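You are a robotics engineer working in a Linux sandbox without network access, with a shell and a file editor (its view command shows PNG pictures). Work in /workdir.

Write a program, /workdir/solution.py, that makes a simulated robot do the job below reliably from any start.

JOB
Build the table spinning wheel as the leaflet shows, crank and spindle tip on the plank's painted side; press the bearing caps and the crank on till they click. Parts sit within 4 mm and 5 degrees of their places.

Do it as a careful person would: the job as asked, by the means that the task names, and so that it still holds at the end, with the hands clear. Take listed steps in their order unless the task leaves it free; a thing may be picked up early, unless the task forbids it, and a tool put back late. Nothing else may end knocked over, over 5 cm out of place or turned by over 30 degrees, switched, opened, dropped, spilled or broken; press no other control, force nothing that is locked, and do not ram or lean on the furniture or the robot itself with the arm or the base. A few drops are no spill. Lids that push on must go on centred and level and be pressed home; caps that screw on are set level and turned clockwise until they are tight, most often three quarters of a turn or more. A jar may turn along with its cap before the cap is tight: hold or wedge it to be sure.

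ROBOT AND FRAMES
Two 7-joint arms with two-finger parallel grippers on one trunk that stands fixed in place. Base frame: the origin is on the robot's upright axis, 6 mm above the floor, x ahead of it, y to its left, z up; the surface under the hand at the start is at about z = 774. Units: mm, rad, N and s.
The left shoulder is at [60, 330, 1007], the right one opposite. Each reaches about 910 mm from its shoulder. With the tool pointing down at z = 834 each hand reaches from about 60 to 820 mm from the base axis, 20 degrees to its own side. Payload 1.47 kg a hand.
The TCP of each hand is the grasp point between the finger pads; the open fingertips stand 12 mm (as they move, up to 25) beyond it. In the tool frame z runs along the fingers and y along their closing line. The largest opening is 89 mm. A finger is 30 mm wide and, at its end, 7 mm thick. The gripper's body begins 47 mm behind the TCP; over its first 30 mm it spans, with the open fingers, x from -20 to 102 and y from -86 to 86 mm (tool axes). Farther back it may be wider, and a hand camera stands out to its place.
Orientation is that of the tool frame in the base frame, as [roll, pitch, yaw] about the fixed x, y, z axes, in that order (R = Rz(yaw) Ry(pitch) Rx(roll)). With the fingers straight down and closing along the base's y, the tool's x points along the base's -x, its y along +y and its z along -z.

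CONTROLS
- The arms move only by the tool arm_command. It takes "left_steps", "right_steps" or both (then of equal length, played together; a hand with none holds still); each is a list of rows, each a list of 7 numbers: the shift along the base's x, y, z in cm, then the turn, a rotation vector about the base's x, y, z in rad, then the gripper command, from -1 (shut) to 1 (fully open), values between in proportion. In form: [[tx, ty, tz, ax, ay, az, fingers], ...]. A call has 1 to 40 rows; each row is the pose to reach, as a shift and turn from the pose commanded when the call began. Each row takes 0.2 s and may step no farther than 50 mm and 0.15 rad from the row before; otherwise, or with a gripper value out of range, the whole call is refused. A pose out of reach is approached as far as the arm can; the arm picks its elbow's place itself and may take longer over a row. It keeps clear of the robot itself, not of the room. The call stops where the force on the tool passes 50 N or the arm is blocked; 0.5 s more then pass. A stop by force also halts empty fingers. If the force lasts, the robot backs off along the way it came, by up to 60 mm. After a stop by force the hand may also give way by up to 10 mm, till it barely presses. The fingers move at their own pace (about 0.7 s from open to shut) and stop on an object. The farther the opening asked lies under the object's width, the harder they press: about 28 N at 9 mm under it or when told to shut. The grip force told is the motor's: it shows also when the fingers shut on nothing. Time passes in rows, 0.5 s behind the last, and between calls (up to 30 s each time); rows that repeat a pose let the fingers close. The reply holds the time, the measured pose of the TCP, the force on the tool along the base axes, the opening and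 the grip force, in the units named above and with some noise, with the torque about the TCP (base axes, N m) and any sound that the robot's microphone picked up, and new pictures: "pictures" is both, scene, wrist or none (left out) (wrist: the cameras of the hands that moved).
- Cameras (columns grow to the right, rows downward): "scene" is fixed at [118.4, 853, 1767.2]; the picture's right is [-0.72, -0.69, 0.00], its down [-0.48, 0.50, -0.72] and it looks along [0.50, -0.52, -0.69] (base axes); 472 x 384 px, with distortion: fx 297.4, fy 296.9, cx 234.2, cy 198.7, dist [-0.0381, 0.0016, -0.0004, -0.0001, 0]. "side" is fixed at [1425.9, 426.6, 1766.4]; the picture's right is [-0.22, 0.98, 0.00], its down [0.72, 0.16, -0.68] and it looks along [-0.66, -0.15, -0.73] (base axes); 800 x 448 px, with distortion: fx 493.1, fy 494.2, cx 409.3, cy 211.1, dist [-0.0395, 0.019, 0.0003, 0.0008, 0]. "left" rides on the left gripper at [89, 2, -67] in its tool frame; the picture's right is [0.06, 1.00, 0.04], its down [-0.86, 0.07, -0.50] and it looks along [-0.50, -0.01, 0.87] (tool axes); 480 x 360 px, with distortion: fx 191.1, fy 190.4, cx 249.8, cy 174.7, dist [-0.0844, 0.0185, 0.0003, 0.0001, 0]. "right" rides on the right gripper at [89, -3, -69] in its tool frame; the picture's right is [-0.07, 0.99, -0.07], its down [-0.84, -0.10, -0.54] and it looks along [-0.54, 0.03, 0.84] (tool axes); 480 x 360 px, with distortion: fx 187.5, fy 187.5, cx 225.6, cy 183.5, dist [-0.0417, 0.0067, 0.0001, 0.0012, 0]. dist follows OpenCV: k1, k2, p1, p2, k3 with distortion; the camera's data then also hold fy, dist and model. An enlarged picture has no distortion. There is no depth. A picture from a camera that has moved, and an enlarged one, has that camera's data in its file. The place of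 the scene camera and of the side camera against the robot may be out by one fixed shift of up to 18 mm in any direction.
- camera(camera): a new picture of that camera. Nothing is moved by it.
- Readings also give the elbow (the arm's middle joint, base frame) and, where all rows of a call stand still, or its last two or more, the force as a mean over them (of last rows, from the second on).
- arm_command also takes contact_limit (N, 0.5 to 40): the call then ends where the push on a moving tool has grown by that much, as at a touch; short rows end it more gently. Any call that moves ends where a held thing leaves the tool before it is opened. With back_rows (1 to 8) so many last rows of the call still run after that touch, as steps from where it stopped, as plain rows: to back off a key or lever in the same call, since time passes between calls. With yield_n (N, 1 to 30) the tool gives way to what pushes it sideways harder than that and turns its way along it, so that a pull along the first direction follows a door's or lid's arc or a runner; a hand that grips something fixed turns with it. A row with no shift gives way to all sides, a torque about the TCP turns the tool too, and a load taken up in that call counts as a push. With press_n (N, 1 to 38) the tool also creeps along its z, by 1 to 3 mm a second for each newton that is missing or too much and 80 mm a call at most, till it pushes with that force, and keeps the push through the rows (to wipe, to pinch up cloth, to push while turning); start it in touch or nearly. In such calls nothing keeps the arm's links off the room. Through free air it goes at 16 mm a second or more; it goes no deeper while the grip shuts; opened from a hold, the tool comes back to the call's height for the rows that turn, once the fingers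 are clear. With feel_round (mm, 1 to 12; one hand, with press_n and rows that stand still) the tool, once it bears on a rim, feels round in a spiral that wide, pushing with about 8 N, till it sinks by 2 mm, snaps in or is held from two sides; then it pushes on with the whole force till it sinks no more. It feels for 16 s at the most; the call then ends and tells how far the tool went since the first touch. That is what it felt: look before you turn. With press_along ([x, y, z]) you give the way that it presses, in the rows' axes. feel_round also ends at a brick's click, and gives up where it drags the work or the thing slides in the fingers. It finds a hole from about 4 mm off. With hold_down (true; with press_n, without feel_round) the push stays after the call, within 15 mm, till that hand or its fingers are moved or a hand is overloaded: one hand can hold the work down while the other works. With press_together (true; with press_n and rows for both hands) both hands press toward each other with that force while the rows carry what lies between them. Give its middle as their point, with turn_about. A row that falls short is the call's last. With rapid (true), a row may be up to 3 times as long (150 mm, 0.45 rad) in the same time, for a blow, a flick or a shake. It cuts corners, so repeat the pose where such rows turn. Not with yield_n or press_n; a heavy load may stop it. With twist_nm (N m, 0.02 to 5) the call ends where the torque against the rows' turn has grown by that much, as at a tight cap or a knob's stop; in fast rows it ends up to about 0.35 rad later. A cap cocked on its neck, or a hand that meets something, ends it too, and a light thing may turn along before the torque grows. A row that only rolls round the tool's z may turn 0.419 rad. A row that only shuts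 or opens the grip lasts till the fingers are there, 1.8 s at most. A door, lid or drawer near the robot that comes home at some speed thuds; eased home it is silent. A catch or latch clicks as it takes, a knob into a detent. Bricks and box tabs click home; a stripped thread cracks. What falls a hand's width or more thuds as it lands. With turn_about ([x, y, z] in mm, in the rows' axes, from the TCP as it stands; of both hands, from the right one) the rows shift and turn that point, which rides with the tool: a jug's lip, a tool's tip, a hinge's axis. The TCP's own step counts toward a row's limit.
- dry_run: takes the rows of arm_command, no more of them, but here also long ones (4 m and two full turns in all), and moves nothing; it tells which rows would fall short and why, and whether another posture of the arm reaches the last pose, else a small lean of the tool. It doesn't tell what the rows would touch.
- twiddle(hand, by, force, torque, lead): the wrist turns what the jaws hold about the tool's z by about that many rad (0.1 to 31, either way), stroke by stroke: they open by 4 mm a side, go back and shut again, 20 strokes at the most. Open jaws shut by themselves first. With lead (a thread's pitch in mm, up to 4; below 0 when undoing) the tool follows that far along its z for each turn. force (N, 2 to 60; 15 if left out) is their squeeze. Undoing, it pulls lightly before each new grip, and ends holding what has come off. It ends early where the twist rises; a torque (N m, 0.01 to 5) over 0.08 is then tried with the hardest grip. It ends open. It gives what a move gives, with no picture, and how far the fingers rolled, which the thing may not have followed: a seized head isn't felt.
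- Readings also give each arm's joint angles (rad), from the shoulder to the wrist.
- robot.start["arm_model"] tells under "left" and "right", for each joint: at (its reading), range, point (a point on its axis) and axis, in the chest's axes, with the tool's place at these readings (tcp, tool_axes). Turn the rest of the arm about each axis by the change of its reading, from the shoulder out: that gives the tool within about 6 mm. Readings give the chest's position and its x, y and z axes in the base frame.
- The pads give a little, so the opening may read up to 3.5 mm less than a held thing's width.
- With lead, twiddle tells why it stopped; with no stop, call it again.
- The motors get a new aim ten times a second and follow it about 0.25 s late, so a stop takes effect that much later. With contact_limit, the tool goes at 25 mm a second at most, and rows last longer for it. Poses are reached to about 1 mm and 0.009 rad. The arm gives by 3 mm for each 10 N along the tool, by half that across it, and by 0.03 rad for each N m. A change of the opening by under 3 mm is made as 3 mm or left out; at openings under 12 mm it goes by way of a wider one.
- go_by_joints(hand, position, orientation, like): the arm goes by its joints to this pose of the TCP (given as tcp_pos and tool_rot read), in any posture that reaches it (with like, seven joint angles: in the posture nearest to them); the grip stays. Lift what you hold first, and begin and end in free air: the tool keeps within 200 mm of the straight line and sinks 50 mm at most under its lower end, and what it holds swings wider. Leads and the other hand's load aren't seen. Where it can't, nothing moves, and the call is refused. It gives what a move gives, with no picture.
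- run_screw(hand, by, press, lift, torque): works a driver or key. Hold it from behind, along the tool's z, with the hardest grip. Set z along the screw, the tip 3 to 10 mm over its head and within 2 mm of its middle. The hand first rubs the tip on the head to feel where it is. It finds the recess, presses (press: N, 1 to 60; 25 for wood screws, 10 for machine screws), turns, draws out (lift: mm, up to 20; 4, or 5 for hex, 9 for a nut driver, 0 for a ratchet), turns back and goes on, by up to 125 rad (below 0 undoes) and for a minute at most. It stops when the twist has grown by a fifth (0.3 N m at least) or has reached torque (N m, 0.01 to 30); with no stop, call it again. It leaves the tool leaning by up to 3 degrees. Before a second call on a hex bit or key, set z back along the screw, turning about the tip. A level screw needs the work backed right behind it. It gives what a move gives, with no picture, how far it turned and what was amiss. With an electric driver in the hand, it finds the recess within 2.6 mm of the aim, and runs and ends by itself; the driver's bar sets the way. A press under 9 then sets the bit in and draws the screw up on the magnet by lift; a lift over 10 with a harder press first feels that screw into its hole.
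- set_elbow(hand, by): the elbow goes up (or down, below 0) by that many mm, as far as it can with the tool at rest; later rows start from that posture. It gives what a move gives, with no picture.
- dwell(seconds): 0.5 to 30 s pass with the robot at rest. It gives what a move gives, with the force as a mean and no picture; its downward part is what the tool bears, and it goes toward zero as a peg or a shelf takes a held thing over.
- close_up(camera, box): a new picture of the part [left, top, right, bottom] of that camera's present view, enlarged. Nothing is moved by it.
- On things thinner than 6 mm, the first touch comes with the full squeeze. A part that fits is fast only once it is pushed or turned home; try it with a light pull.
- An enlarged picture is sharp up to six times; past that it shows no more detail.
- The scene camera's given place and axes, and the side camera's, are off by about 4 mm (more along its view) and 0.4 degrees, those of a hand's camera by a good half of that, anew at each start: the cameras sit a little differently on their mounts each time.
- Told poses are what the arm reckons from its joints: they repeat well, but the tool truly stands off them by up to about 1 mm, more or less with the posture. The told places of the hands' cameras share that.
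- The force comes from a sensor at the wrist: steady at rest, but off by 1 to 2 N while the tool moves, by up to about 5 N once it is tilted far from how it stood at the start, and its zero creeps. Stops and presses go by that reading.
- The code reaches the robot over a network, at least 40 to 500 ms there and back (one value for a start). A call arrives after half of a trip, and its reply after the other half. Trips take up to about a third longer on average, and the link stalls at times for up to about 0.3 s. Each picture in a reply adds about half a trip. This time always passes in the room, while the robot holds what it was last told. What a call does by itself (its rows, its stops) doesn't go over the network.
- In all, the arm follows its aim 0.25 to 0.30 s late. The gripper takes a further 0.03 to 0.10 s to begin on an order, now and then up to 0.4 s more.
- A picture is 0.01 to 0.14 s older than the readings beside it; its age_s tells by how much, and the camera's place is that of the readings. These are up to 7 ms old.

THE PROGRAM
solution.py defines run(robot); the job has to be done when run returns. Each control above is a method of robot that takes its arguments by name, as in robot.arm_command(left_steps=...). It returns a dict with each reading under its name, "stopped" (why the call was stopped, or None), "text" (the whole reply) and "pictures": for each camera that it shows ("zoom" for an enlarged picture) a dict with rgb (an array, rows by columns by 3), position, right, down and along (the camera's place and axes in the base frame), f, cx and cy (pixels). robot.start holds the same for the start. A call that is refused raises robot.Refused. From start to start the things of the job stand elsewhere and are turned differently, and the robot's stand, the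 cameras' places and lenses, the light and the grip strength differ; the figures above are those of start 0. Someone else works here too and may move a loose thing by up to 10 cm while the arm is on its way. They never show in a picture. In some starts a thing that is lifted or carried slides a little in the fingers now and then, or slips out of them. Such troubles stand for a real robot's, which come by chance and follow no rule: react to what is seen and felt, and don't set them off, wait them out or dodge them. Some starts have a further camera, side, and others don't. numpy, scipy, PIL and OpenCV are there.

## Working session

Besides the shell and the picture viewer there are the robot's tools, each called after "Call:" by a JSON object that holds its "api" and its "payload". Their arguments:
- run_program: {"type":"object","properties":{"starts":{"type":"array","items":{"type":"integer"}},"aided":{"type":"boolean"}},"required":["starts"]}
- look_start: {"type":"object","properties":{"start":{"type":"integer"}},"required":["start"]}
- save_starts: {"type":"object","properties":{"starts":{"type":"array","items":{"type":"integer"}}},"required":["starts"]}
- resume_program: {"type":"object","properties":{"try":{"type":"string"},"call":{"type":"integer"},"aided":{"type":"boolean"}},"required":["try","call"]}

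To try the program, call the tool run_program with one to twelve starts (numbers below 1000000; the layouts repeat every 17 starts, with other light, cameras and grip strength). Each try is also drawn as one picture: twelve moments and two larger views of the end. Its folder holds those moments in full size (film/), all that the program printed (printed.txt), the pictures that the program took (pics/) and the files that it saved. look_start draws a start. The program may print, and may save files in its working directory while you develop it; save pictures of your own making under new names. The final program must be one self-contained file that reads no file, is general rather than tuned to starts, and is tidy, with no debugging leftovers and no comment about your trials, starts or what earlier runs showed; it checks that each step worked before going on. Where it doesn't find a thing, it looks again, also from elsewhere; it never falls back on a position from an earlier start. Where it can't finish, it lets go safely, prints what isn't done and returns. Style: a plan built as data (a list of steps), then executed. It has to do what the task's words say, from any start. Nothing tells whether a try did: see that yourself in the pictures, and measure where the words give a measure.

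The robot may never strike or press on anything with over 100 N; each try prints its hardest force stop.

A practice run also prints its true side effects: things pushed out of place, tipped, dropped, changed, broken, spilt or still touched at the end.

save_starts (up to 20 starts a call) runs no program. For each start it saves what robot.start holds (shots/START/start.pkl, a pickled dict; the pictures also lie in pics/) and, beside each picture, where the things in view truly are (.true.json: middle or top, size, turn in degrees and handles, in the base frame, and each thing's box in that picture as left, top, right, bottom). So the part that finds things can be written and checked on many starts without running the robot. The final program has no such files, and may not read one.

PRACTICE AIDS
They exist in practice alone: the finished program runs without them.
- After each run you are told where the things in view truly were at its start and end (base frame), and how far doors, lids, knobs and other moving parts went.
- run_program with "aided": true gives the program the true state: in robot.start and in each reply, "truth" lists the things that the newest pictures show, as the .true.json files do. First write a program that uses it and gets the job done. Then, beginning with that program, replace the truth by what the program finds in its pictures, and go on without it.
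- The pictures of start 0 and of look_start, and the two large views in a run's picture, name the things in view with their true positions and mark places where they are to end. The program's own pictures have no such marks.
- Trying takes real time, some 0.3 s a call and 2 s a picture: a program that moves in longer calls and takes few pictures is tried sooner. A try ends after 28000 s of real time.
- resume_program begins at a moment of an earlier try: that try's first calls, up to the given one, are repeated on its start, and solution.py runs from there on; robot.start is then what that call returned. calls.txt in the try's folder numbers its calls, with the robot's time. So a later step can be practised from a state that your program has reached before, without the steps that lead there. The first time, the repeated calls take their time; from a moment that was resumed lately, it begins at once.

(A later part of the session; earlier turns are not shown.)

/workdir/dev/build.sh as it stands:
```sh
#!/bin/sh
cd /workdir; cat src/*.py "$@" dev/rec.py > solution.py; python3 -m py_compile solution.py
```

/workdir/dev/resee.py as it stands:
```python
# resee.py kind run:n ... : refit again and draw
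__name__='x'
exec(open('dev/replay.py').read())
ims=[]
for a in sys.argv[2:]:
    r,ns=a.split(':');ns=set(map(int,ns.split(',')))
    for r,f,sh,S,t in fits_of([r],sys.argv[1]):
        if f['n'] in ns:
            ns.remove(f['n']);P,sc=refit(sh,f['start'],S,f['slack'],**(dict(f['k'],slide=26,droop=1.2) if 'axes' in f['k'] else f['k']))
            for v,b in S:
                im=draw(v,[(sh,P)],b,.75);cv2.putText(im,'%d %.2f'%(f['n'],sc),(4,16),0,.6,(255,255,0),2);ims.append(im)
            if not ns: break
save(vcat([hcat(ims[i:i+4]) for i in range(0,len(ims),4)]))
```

```bash
cd /workdir; cat src/l_handler.py; cat dev/rec.py; cat dev/chaos.py
```

```text
# ---------------------------------------------------------------------------- handling parts

HOVER, HOME = 12, 3.5
STUCK_PULL, HARDEST_PUSH = 3.2, 40.0


class Handler(Scout):
    """Takes parts, passes them on, lets go of them and presses on them."""

    def clasp(self, part, leg, tool):
        """Brings the open fingers round the part and shuts them."""
        arm = leg.arm
        self.creep(arm, tool)
        arm.grip(0)
        if abs(arm.opening + 2 * part.kind.play - leg.opening) > 5:
            arm.grip(leg.opening)
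            raise Trouble(f"the fingers missed the {part.kind.name}")
        arm.load = Load(part, inv(arm.pose) @ tool @ inv(leg.hold), arm.opening)
        arm.way_back = []

    def take_hold(self, part, leg):
        """Grips the part where it is; returns the upward force that was read with the hand empty."""
        arm, planned = leg.arm, leg.start @ leg.hold
        hold = inv(part.pose) @ planned
        arm.asked_opening = FULL_OPENING
        self.travel(arm, Obstacles(self.bench).lifted(arm, outside(planned), 12))
        if not self.update(arm, part, STANDING):
            self.lose(part)
            raise Trouble(f"the {part.kind.name} is not where it was")
        tool = part.pose @ hold
        if norm((tool - planned)[:3, 3]) > 5 or norm(motion(planned, tool)[3:]) > 0.1:
            raise Trouble(f"the {part.kind.name} has moved")
        arm.grip(leg.opening)
        arm.settle(self.obstacles(arm).lifted(arm, outside(tool), 12))
        if outside(tool) is not tool:
            self.creep(arm, outside(tool))
            arm.way_back = [arm.pose]
        unloaded = arm.force[2]
        self.clasp(part, leg, tool)
        self.bench.parts.remove(part)
        self.update_load(arm)
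        return unloaded

    def pick(self, part, leg, way_out):
        arm, unloaded = leg.arm, self.take_hold(part, leg)
        if self.bench.height_of(part) < -5:
            self.pull_out(arm, unloaded)
        elif way_out[2] < 0.5:
            self.creep(arm, shifted(arm.pose, way_out * 25))

    def pull_out(self, arm, unloaded):
        """Lifts the load out of its hole; one that sticks is rocked till it comes."""
        part, start = arm.load.part, arm.pose[2, 3]
        axes = itertools.cycle((Y, Y, Y, X))
        for _ in range(40):
            if unloaded - arm.force[2] < STUCK_PULL:
                arm.nudge(Z * 5, pace=4)
            tool, frame = arm.pose, arm.pose @ arm.load.offset
            if unloaded - arm.force[2] >= STUCK_PULL:
                axis, foot = frame[:3, :3] @ next(axes), apply(frame, Z * 6)
                arm.command([motion(tool, turned(tool, rot(axis * 0.065 * side), foot)) for side in (1, 1, -1, -1) * 3 + (0,)])
            elif tool[2, 3] > start + TENON + 2:
                return
        arm.nudge(-Z * 8, pace=2, contact_limit=STUCK_PULL)
        self.release(arm)
        raise Trouble(f"the {part.kind.name} is stuck")

    def hand_over(self, give, take):
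        giver, taker, part = give.arm, take.arm, give.arm.load.part
        self.travel(giver, give.end @ inv(giver.load.offset))
        self.update_load(giver)
        part.pose = giver.pose @ giver.load.offset
        if not hands_pass(part.pose, [give._replace(hold=inv(giver.load.offset)), take], 3):
            raise Trouble(f"the {part.kind.name} has slid in the fingers")
        _, near, aside = parting(taker, part.pose @ take.hold)
        taker.asked_opening = take.opening
        self.cross(taker, aside)
        taker.way_back = [near, aside]
        taker.follow([near], pace=15)
        if not self.update(taker, part, OFFERED, least=POSSIBLE):
            raise Trouble(f"the {part.kind.name} was not seen in the {giver.name} hand")
        self.clasp(part, take, part.pose @ take.hold)
        giver.load = None
        giver.grip(give.opening)
        giver.way_back = parting(giver, giver.pose)[1:]
        self.update_load(taker)
        self.park(giver)

    def offer(self, arm, hover):
        """Brings the load to that pose of the tool and sees how it sits, from higher up if it is hidden there."""
        obstacles, load = self.obstacles(arm), arm.load
        spots = apply(load.offset, load.part.shape.cloud)
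        tools = shifted(np.tile(hover, (7, 1, 1)), np.outer(np.arange(7) * 15, Z))
        tools = arm.eased(tools, tools[:, :3, 3])
        hidden = np.array([obstacles.hidden_share(apply(tool, spots), (tool @ arm.mount)[:3, 3]) for tool in tools])
        best = np.argmin(np.maximum(hidden, 0.2) + np.isinf(arm.strain(tools, 1)))
        self.cross(arm, tools[best])
        if hidden[best] < 0.5 and not self.update_load(arm):
            raise Trouble(f"the {load.part.kind.name} was not seen in the fingers")
        self.creep(arm, hover)

    def lower(self, arm, target, way, depth, enough):
        """Slides the load to the target till it bears; returns how far it is short.

        Where it catches, it is wiggled, then tried a little to each side, first along the line of sight;
        where it still sticks, it feels its way.
        """
        backer, unloaded = self.other(arm), self.other(arm).pose
        across = unit(np.cross((target - arm.pose @ arm.mount)[:3, 3], way))
        sides = np.array([np.cross(way, across), across, way])
        wiggle = np.pad(np.resize(circle(6) @ sides, (8 + int(depth / 2), 3)), ((2, 2), (0, 3)))

        def shortfall():
            return (target + (backer.pose - unloaded) - arm.pose @ arm.load.offset)[:3, 3] @ way

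        def push(rows, **feeling):
            if shortfall() > enough:
                arm.command(rows, press_n=9, press_along=way.tolist(), **feeling)

        for aside in (0 * X, *circle(4)[[0, 2, 1, 3]] @ sides * 1.7):
            arm.settle(shifted(target, aside - way * (depth + 4)) @ inv(arm.load.offset), arm.load.offset[:3, 3], way)
            arm.nudge(way * (depth + 9), pace=2.5, contact_limit=TOUCH)
            push(wiggle)
            if not max(enough, depth - 5) < shortfall() < depth + 2:
                break
        push(0 * wiggle, feel_round=3)
        push(wiggle)
        return shortfall()

    def release(self, arm):
        load, arm.load = arm.load, None
        load.part.pose = arm.pose @ load.offset
        self.bench.parts.append(load.part)
        arm.grip(load.width + 2 * load.part.kind.play)
        tool = arm.pose
        arm.way_back = [] if outside(tool) is tool else [outside(tool)]
        self.withdraw(arm)
        arm.grip(FULL_OPENING)

    def set_down(self, arm, target):
        """Lowers the load toward that pose till it bears, and lets go."""
        part, above = arm.load.part, shifted(target, Z * LONGEST_SLIDE) @ inv(arm.load.offset)
        self.travel(arm, arm.eased(above, above[:3, 3]))
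        self.update_load(arm)
        by = motion(arm.pose, shifted(target, -Z * 5) @ inv(arm.load.offset))
        arm.nudge(by[:3], by[3:], pace=2.5, contact_limit=TOUCH)
        self.release(arm)
        part.pose = shifted(part.pose, -Z * self.bench.height_of(part))

    def put_away(self, arm):
        """Sets the load down on a free spot, so that it can be taken anew."""
        self.withdraw(arm)
        self.update_load(arm)
        self.set_down(arm, plan_rest(Obstacles(self.bench), arm))

    def reach_for(self, arm, tool, way):
        """Brings the shut fingers along the way to that pose."""
        self.withdraw(arm)
        arm.grip(0)
        if arm.opening > 4:
            raise Trouble(f"the {arm.name} fingers do not shut")
        self.cross(arm, shifted(tool, -way * 8))
        arm.way_back = [arm.pose]
        arm.settle(tool, Z * fingertip(0), way)

    def shove(self, part):
        """Slides a part into the open under the fingertips."""
        arm, tool, shift = plan_shove(self.bench, self.arms, part)
        self.make_ready(arm)
        self.reach_for(arm, tool, -Z)
        arm.nudge(-Z * 7, pace=1.5, contact_limit=2)
        shares = np.clip(np.arange(-3, 21) / 20, 0, 1)
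        arm.command(np.outer(shares, [*shift, 0, 0, 0]), press_n=TOUCH, press_along=(-Z).tolist())
        arm.way_back, part.pose = [shifted(arm.pose, Z * 10)], shifted(part.pose, shift)

    def press(self, arm, way, backer=None):
        """Pushes ever harder along the way till a click is heard, while the backer holds against it."""
        pushes = {arm: way, backer: -way} if backer else {arm: way}
        anchors = {hand: apply(hand.pose, Z * 20) for hand in pushes}
        sent = {hand: np.zeros(3) for hand in pushes}
        unloaded = arm.force

        def play(shifts, shares):
            steps = {}
            for hand, shift in shifts.items():
                sent[hand] = sent[hand] + shift
                steps.update(hand.steps(np.outer(shares, [*shift, 0, 0, 0])))
            return arm.digest(self.robot.arm_command(**steps))

        for _ in range(30):
            drifts = {hand: apply(hand.pose, Z * 20) - anchors[hand] for hand in pushes}
            missing = HARDEST_PUSH - (unloaded - arm.force) @ way
            if arm.heard_click or missing < 0 or abs(drifts[arm] @ way) > 12:
                break
            drifts[arm] -= way * (drifts[arm] @ way - (drifts[backer] @ way if backer else 0))
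            advance = np.clip(missing / 5, 0.8, 2.5)
            advances = {arm: advance, backer: advance * (missing < HARDEST_PUSH - 2)}
            if play({hand: advances[hand] * push - 0.6 * drifts[hand] for hand, push in pushes.items()}, [1])["stopped"]:
                return
        play({hand: -shift for hand, shift in sent.items()}, np.arange(1, 9) / 8)




# ---- dev recorder
import pickle as _pk, traceback as _tb
LOG=[]; TAG=['']; NOTE=[]; W=[]; FITS=[]
np.set_printoptions(precision=1,suppress=True,linewidth=200)
class Rec:
    def __init__(s,r): s._r=r; s.start=r.start; s.Refused=r.Refused; s.last=dict(r.start)
    def __getattr__(s,n):
        def f(**k):
            try: r=getattr(s._r,n)(**k)
            except s.Refused as e:
                print('   ##refused',n,e); raise
            s.last.update(r); L=s.last
            LOG.append(dict(n=len(LOG)+1,call=n,args=k,tag=TAG[0],cam=k.get('camera'),text=r['text'],truth=r.get('truth') if r.get('pictures') else None,
                tcp={h:pose(Rotation.from_euler('xyz',L[h+'_tool_rot']).as_matrix(),L[h+'_tcp_pos']) for h in('left','right')},w={h:L[h+'_gripper_width'] for h in('left','right')},q={h:L[h+'_joint angles'] for h in('left','right')}))
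            if n not in('close_up','camera'):
                x=[l for l in r['text'].split('\n') if not re.match(r'(left_|right_|chest|clock|(left|right) joints allow|stops so far|hardest press)',l)]
                h='left' if 'left_steps' in k else 'right'
                if x: print('   #%d'%len(LOG),re.sub(r'[;.] the commanded pose[^|]*','',' | '.join(x))[:300].replace('the force on the tool','F'),L[h+'_ft_force'])
            return r
        return f
def _truth(thing):
    T=[l for l in LOG if l['call']=='close_up'][-1]['truth'] or []
    c=apply(thing.pose,thing.shape.middle);nm=thing.kind.name.split()[-1] if thing.kind else 'plank'
    T=[t for t in T if t['name'].split()[-1]==nm]
    return 'err %s'%min((c-t['centre'] for t in T),key=norm) if T else ''
def _wrap(cls,name,after=None,before=None):
    old=getattr(cls,name)
    def new(s,*a,**k):
        b=before(s,*a,**k) if before else None
        r=old(s,*a,**k)
        if after: after(s,r,b,*a,**k)
        return r
    setattr(cls,name,new)
_refit=refit
def refit(shape,frame,sights,slack,**k):
    r=_refit(shape,frame,sights,slack,**k);FITS.append(dict(n=len(LOG),start=frame,end=r[0],score=r[1],slack=slack,k=k));return r
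def _upd(s,r,b,thing,sights,slack,*a,**k):
    F=FITS[-1];p=k.get('pivot',thing.shape.middle);A=k['axes'][:,[1,2,0]] if slack is HELD else np.eye(3);F['name']=thing.kind.name if thing.kind else 'plank';F['state']=_state(s);F['views']=len(sights)
    print('  #%d see %s%s %.2f d%s r%s %s'%(len(LOG),'HELD ' if slack is HELD else '',F['name'],F['score'],apply(F['end']-F['start'],p)@A,np.degrees(rotvec(F['end']@inv(F['start'])))@A,_truth(thing)))
def _state(w):
    b=w.bench
    return dict(n=len(LOG),s=b.scale,table=b.table,P=b.plank.pose,boards=[x.pose for x in b.boards],parts=[(p.kind.name,p.pose) for p in b.parts],fix={a.name:a.correction for a in w.arms},
        bal={a.name:a.balance for a in w.arms},holes=b.holes,cradles=[(c.shape.radius>40,c.pose) for c in b.cradles],clicked=set(w.clicked),placer=w.arms.index(w.latest),fitted={k:b.parts.index(p) for k,p in w.fitted.items() if p in b.parts})
def _step(s,step):
    TAG[0]=step.name
    if not any(a.load for a in s.arms): NOTE.append(_state(s));print('== #%d t=%.0f %s'%(len(LOG),s.arms[0].readings['clock'],step.name))
def _done(s,r,b,step,p,d,share):
    if share==TRUE and r and TAG[0]!='bobbin' or share!=TRUE and r and step.name in s.fitted: return
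    D=inv(s.bench.plank.pose);P=p.kind.alike(p.pose,d)
    if norm(apply(P-d,p.shape.middle))<20: print('  off',step.name,(apply(P-d,p.shape.middle))@D[:3,:3].T,np.degrees(rotvec(P@inv(d)))@D[:3,:3].T,'' if r else 'LEANS' if share==TRUE else 'WRONG')
_att=Builder.attempt
def _attempt(s,action,*a,**k):
    def act(*a):
        try: action(*a)
        except (Trouble,s.robot.Refused): raise
        except Exception: print(_tb.format_exc()[-700:]);raise
    return _att(s,act,*a,**k)
Builder.attempt=_attempt
_wrap(Scout,'match',_upd);_wrap(Builder,'advance',None,_step);_wrap(Builder,'is_at',_done)
_wrap(Builder,'review',None,lambda s:print('== #%d review'%len(LOG)))
_wrap(Bench,'slide',None,lambda s,t,f:print('  SLIDE',motion(t.pose,f)*[1,1,1,57,57,57]))
_wrap(Scout,'find',None,lambda s,k:print('  #%d FIND'%len(LOG),k.name,s.last_seen.get(k)))
_fs=find_slab
def find_slab(shape,near,sights):
    r=_fs(shape,near,sights);print('  #%d slab'%len(LOG),r.pose[:3,3]-near[:3,3],'%.2f'%r.support);return r
_wrap(Scout,'best_match',lambda s,r,b,kind,rests,*a:len(rests)>1 and r[0] and print('  #%d best'%len(LOG),r[0].middle,r[0].pose[2,:3],'%.2f'%r[1],_truth(r[0])))
_wrap(Scout,'feel_plank',lambda s,r,b,arm,P:print('felt %.1f seen %.1f'%(r,P[2,3])))
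_wrap(Handler,'pick',None,lambda s,part,leg,w:print('  pick',leg.arm.name,'lean',[round(np.degrees(angle((f@leg.hold)[:3,2],-Z))) for f in(leg.start,leg.end)],'open',leg.opening))
_wrap(Handler,'hand_over',None,lambda s,g,t:print('  handover lean',[round(np.degrees(angle((f@t.hold)[:3,2],-Z))) for f in(t.start,t.end)],'open',t.opening))
_wrap(Handler,'press',lambda s,r,b,*a:print('  #%d-%d pressed'%(b,len(LOG))),lambda *a:len(LOG))
_wrap(Handler,'pull_out',lambda s,r,b,*a:len(LOG)-b>6 and print('  #%d-%d rocked'%(b,len(LOG))),lambda *a:len(LOG))
_wrap(Handler,'lower',lambda s,r,b,arm,*a:print('  #%d short %.1f w %.1f'%(len(LOG),r,arm.opening)))
_wrap(Builder,'straighten',None,lambda s,st:print('  STRAIGHTEN',st.name))
_wrap(Arm,'unwind',None,lambda s:print('  unwind',s.name,s.reading('joint angles')))
_run=run
def run(robot):
    try: _run(Rec(robot))
    except Exception: print(_tb.format_exc()[-1000:])
    finally:
        _pk.dump(dict(start={k:v for k,v in robot.start.items()},log=LOG,note=NOTE,fits=FITS),open('log.pkl','wb'))
        print(' '*3000)
# ---- dev: drop parts on purpose in aided runs
DROPS=set();_rng=[None];_follow=Arm.follow
def _chaos(s,path,*a,**k):
    if s.load and TAG[0] in DROPS and len(path)>8:
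        DROPS.remove(TAG[0]);_follow(s,path[:int(_rng[0].integers(2,len(path)))],*a,**k)
        print('  #%d CHAOS drop'%len(LOG),TAG[0],s.pose[:3,3]);s.grip(s.opening+30);s.grip(0)
    return _follow(s,path,*a,**k)
Arm.follow=_chaos
_build=Builder.build
def _chaos_build(s):
    if 'truth' not in s.robot.start: return _build(s)
    _rng[0]=np.random.default_rng(int(abs(s.arms[0].mount.sum())*1e5))
    DROPS.update(_rng[0].choice([x.name for x in PLAN],5,replace=False,p=np.array([1,1,.5,2,2,3,2,2,3,2,3,3])/24.5))
    while True:
        _build(s)
        if not s.open_steps(): return
        bad=s.open_steps()[0];print('CHAOS gave up',bad.name);gone={bad.name}
        if PLAN.index(bad)<3 or any(a.load for a in s.arms): return
        for x in list(PLAN):
            if x.name in gone or gone&set(x.on): gone.add(x.name);PLAN.remove(x)
Builder.build=_chaos_build
```

```bash
cd /workdir; export OMP_NUM_THREADS=1 OPENBLAS_NUM_THREADS=1; sed -i "s/dict(f\['k'\],slide=26)/dict(f['k'],slide=26,droop=1.2)/" dev/resee.py; rm -f tmp/a.png; time python dev/resee.py crank 030_start80:234,237,246,260; ls -la tmp/a.png
```

```text
-rw-r--r-- 1 agent agent 590472 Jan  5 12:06 tmp/a.png
real	0m7.554s
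user	0m7.037s
sys	0m0.305s
```

View /workdir/tmp/a.png

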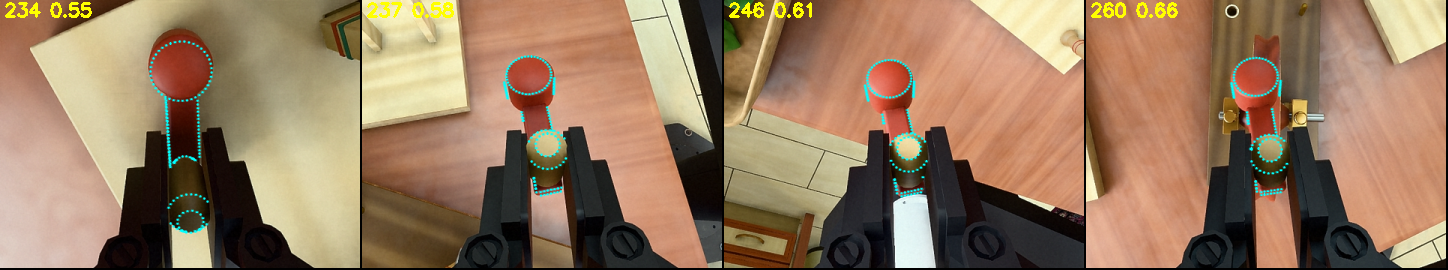

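```bash
cd /workdir; mkdir -p bak/ctx9; cp src/*.py bak/ctx9/; sh dev/build.sh; python -c "import ast;ast.parse(open('solution.py').read())"; df -h . | tail -1
```

```text
/dev/vda        252G  5.2G   77G   7% /
```

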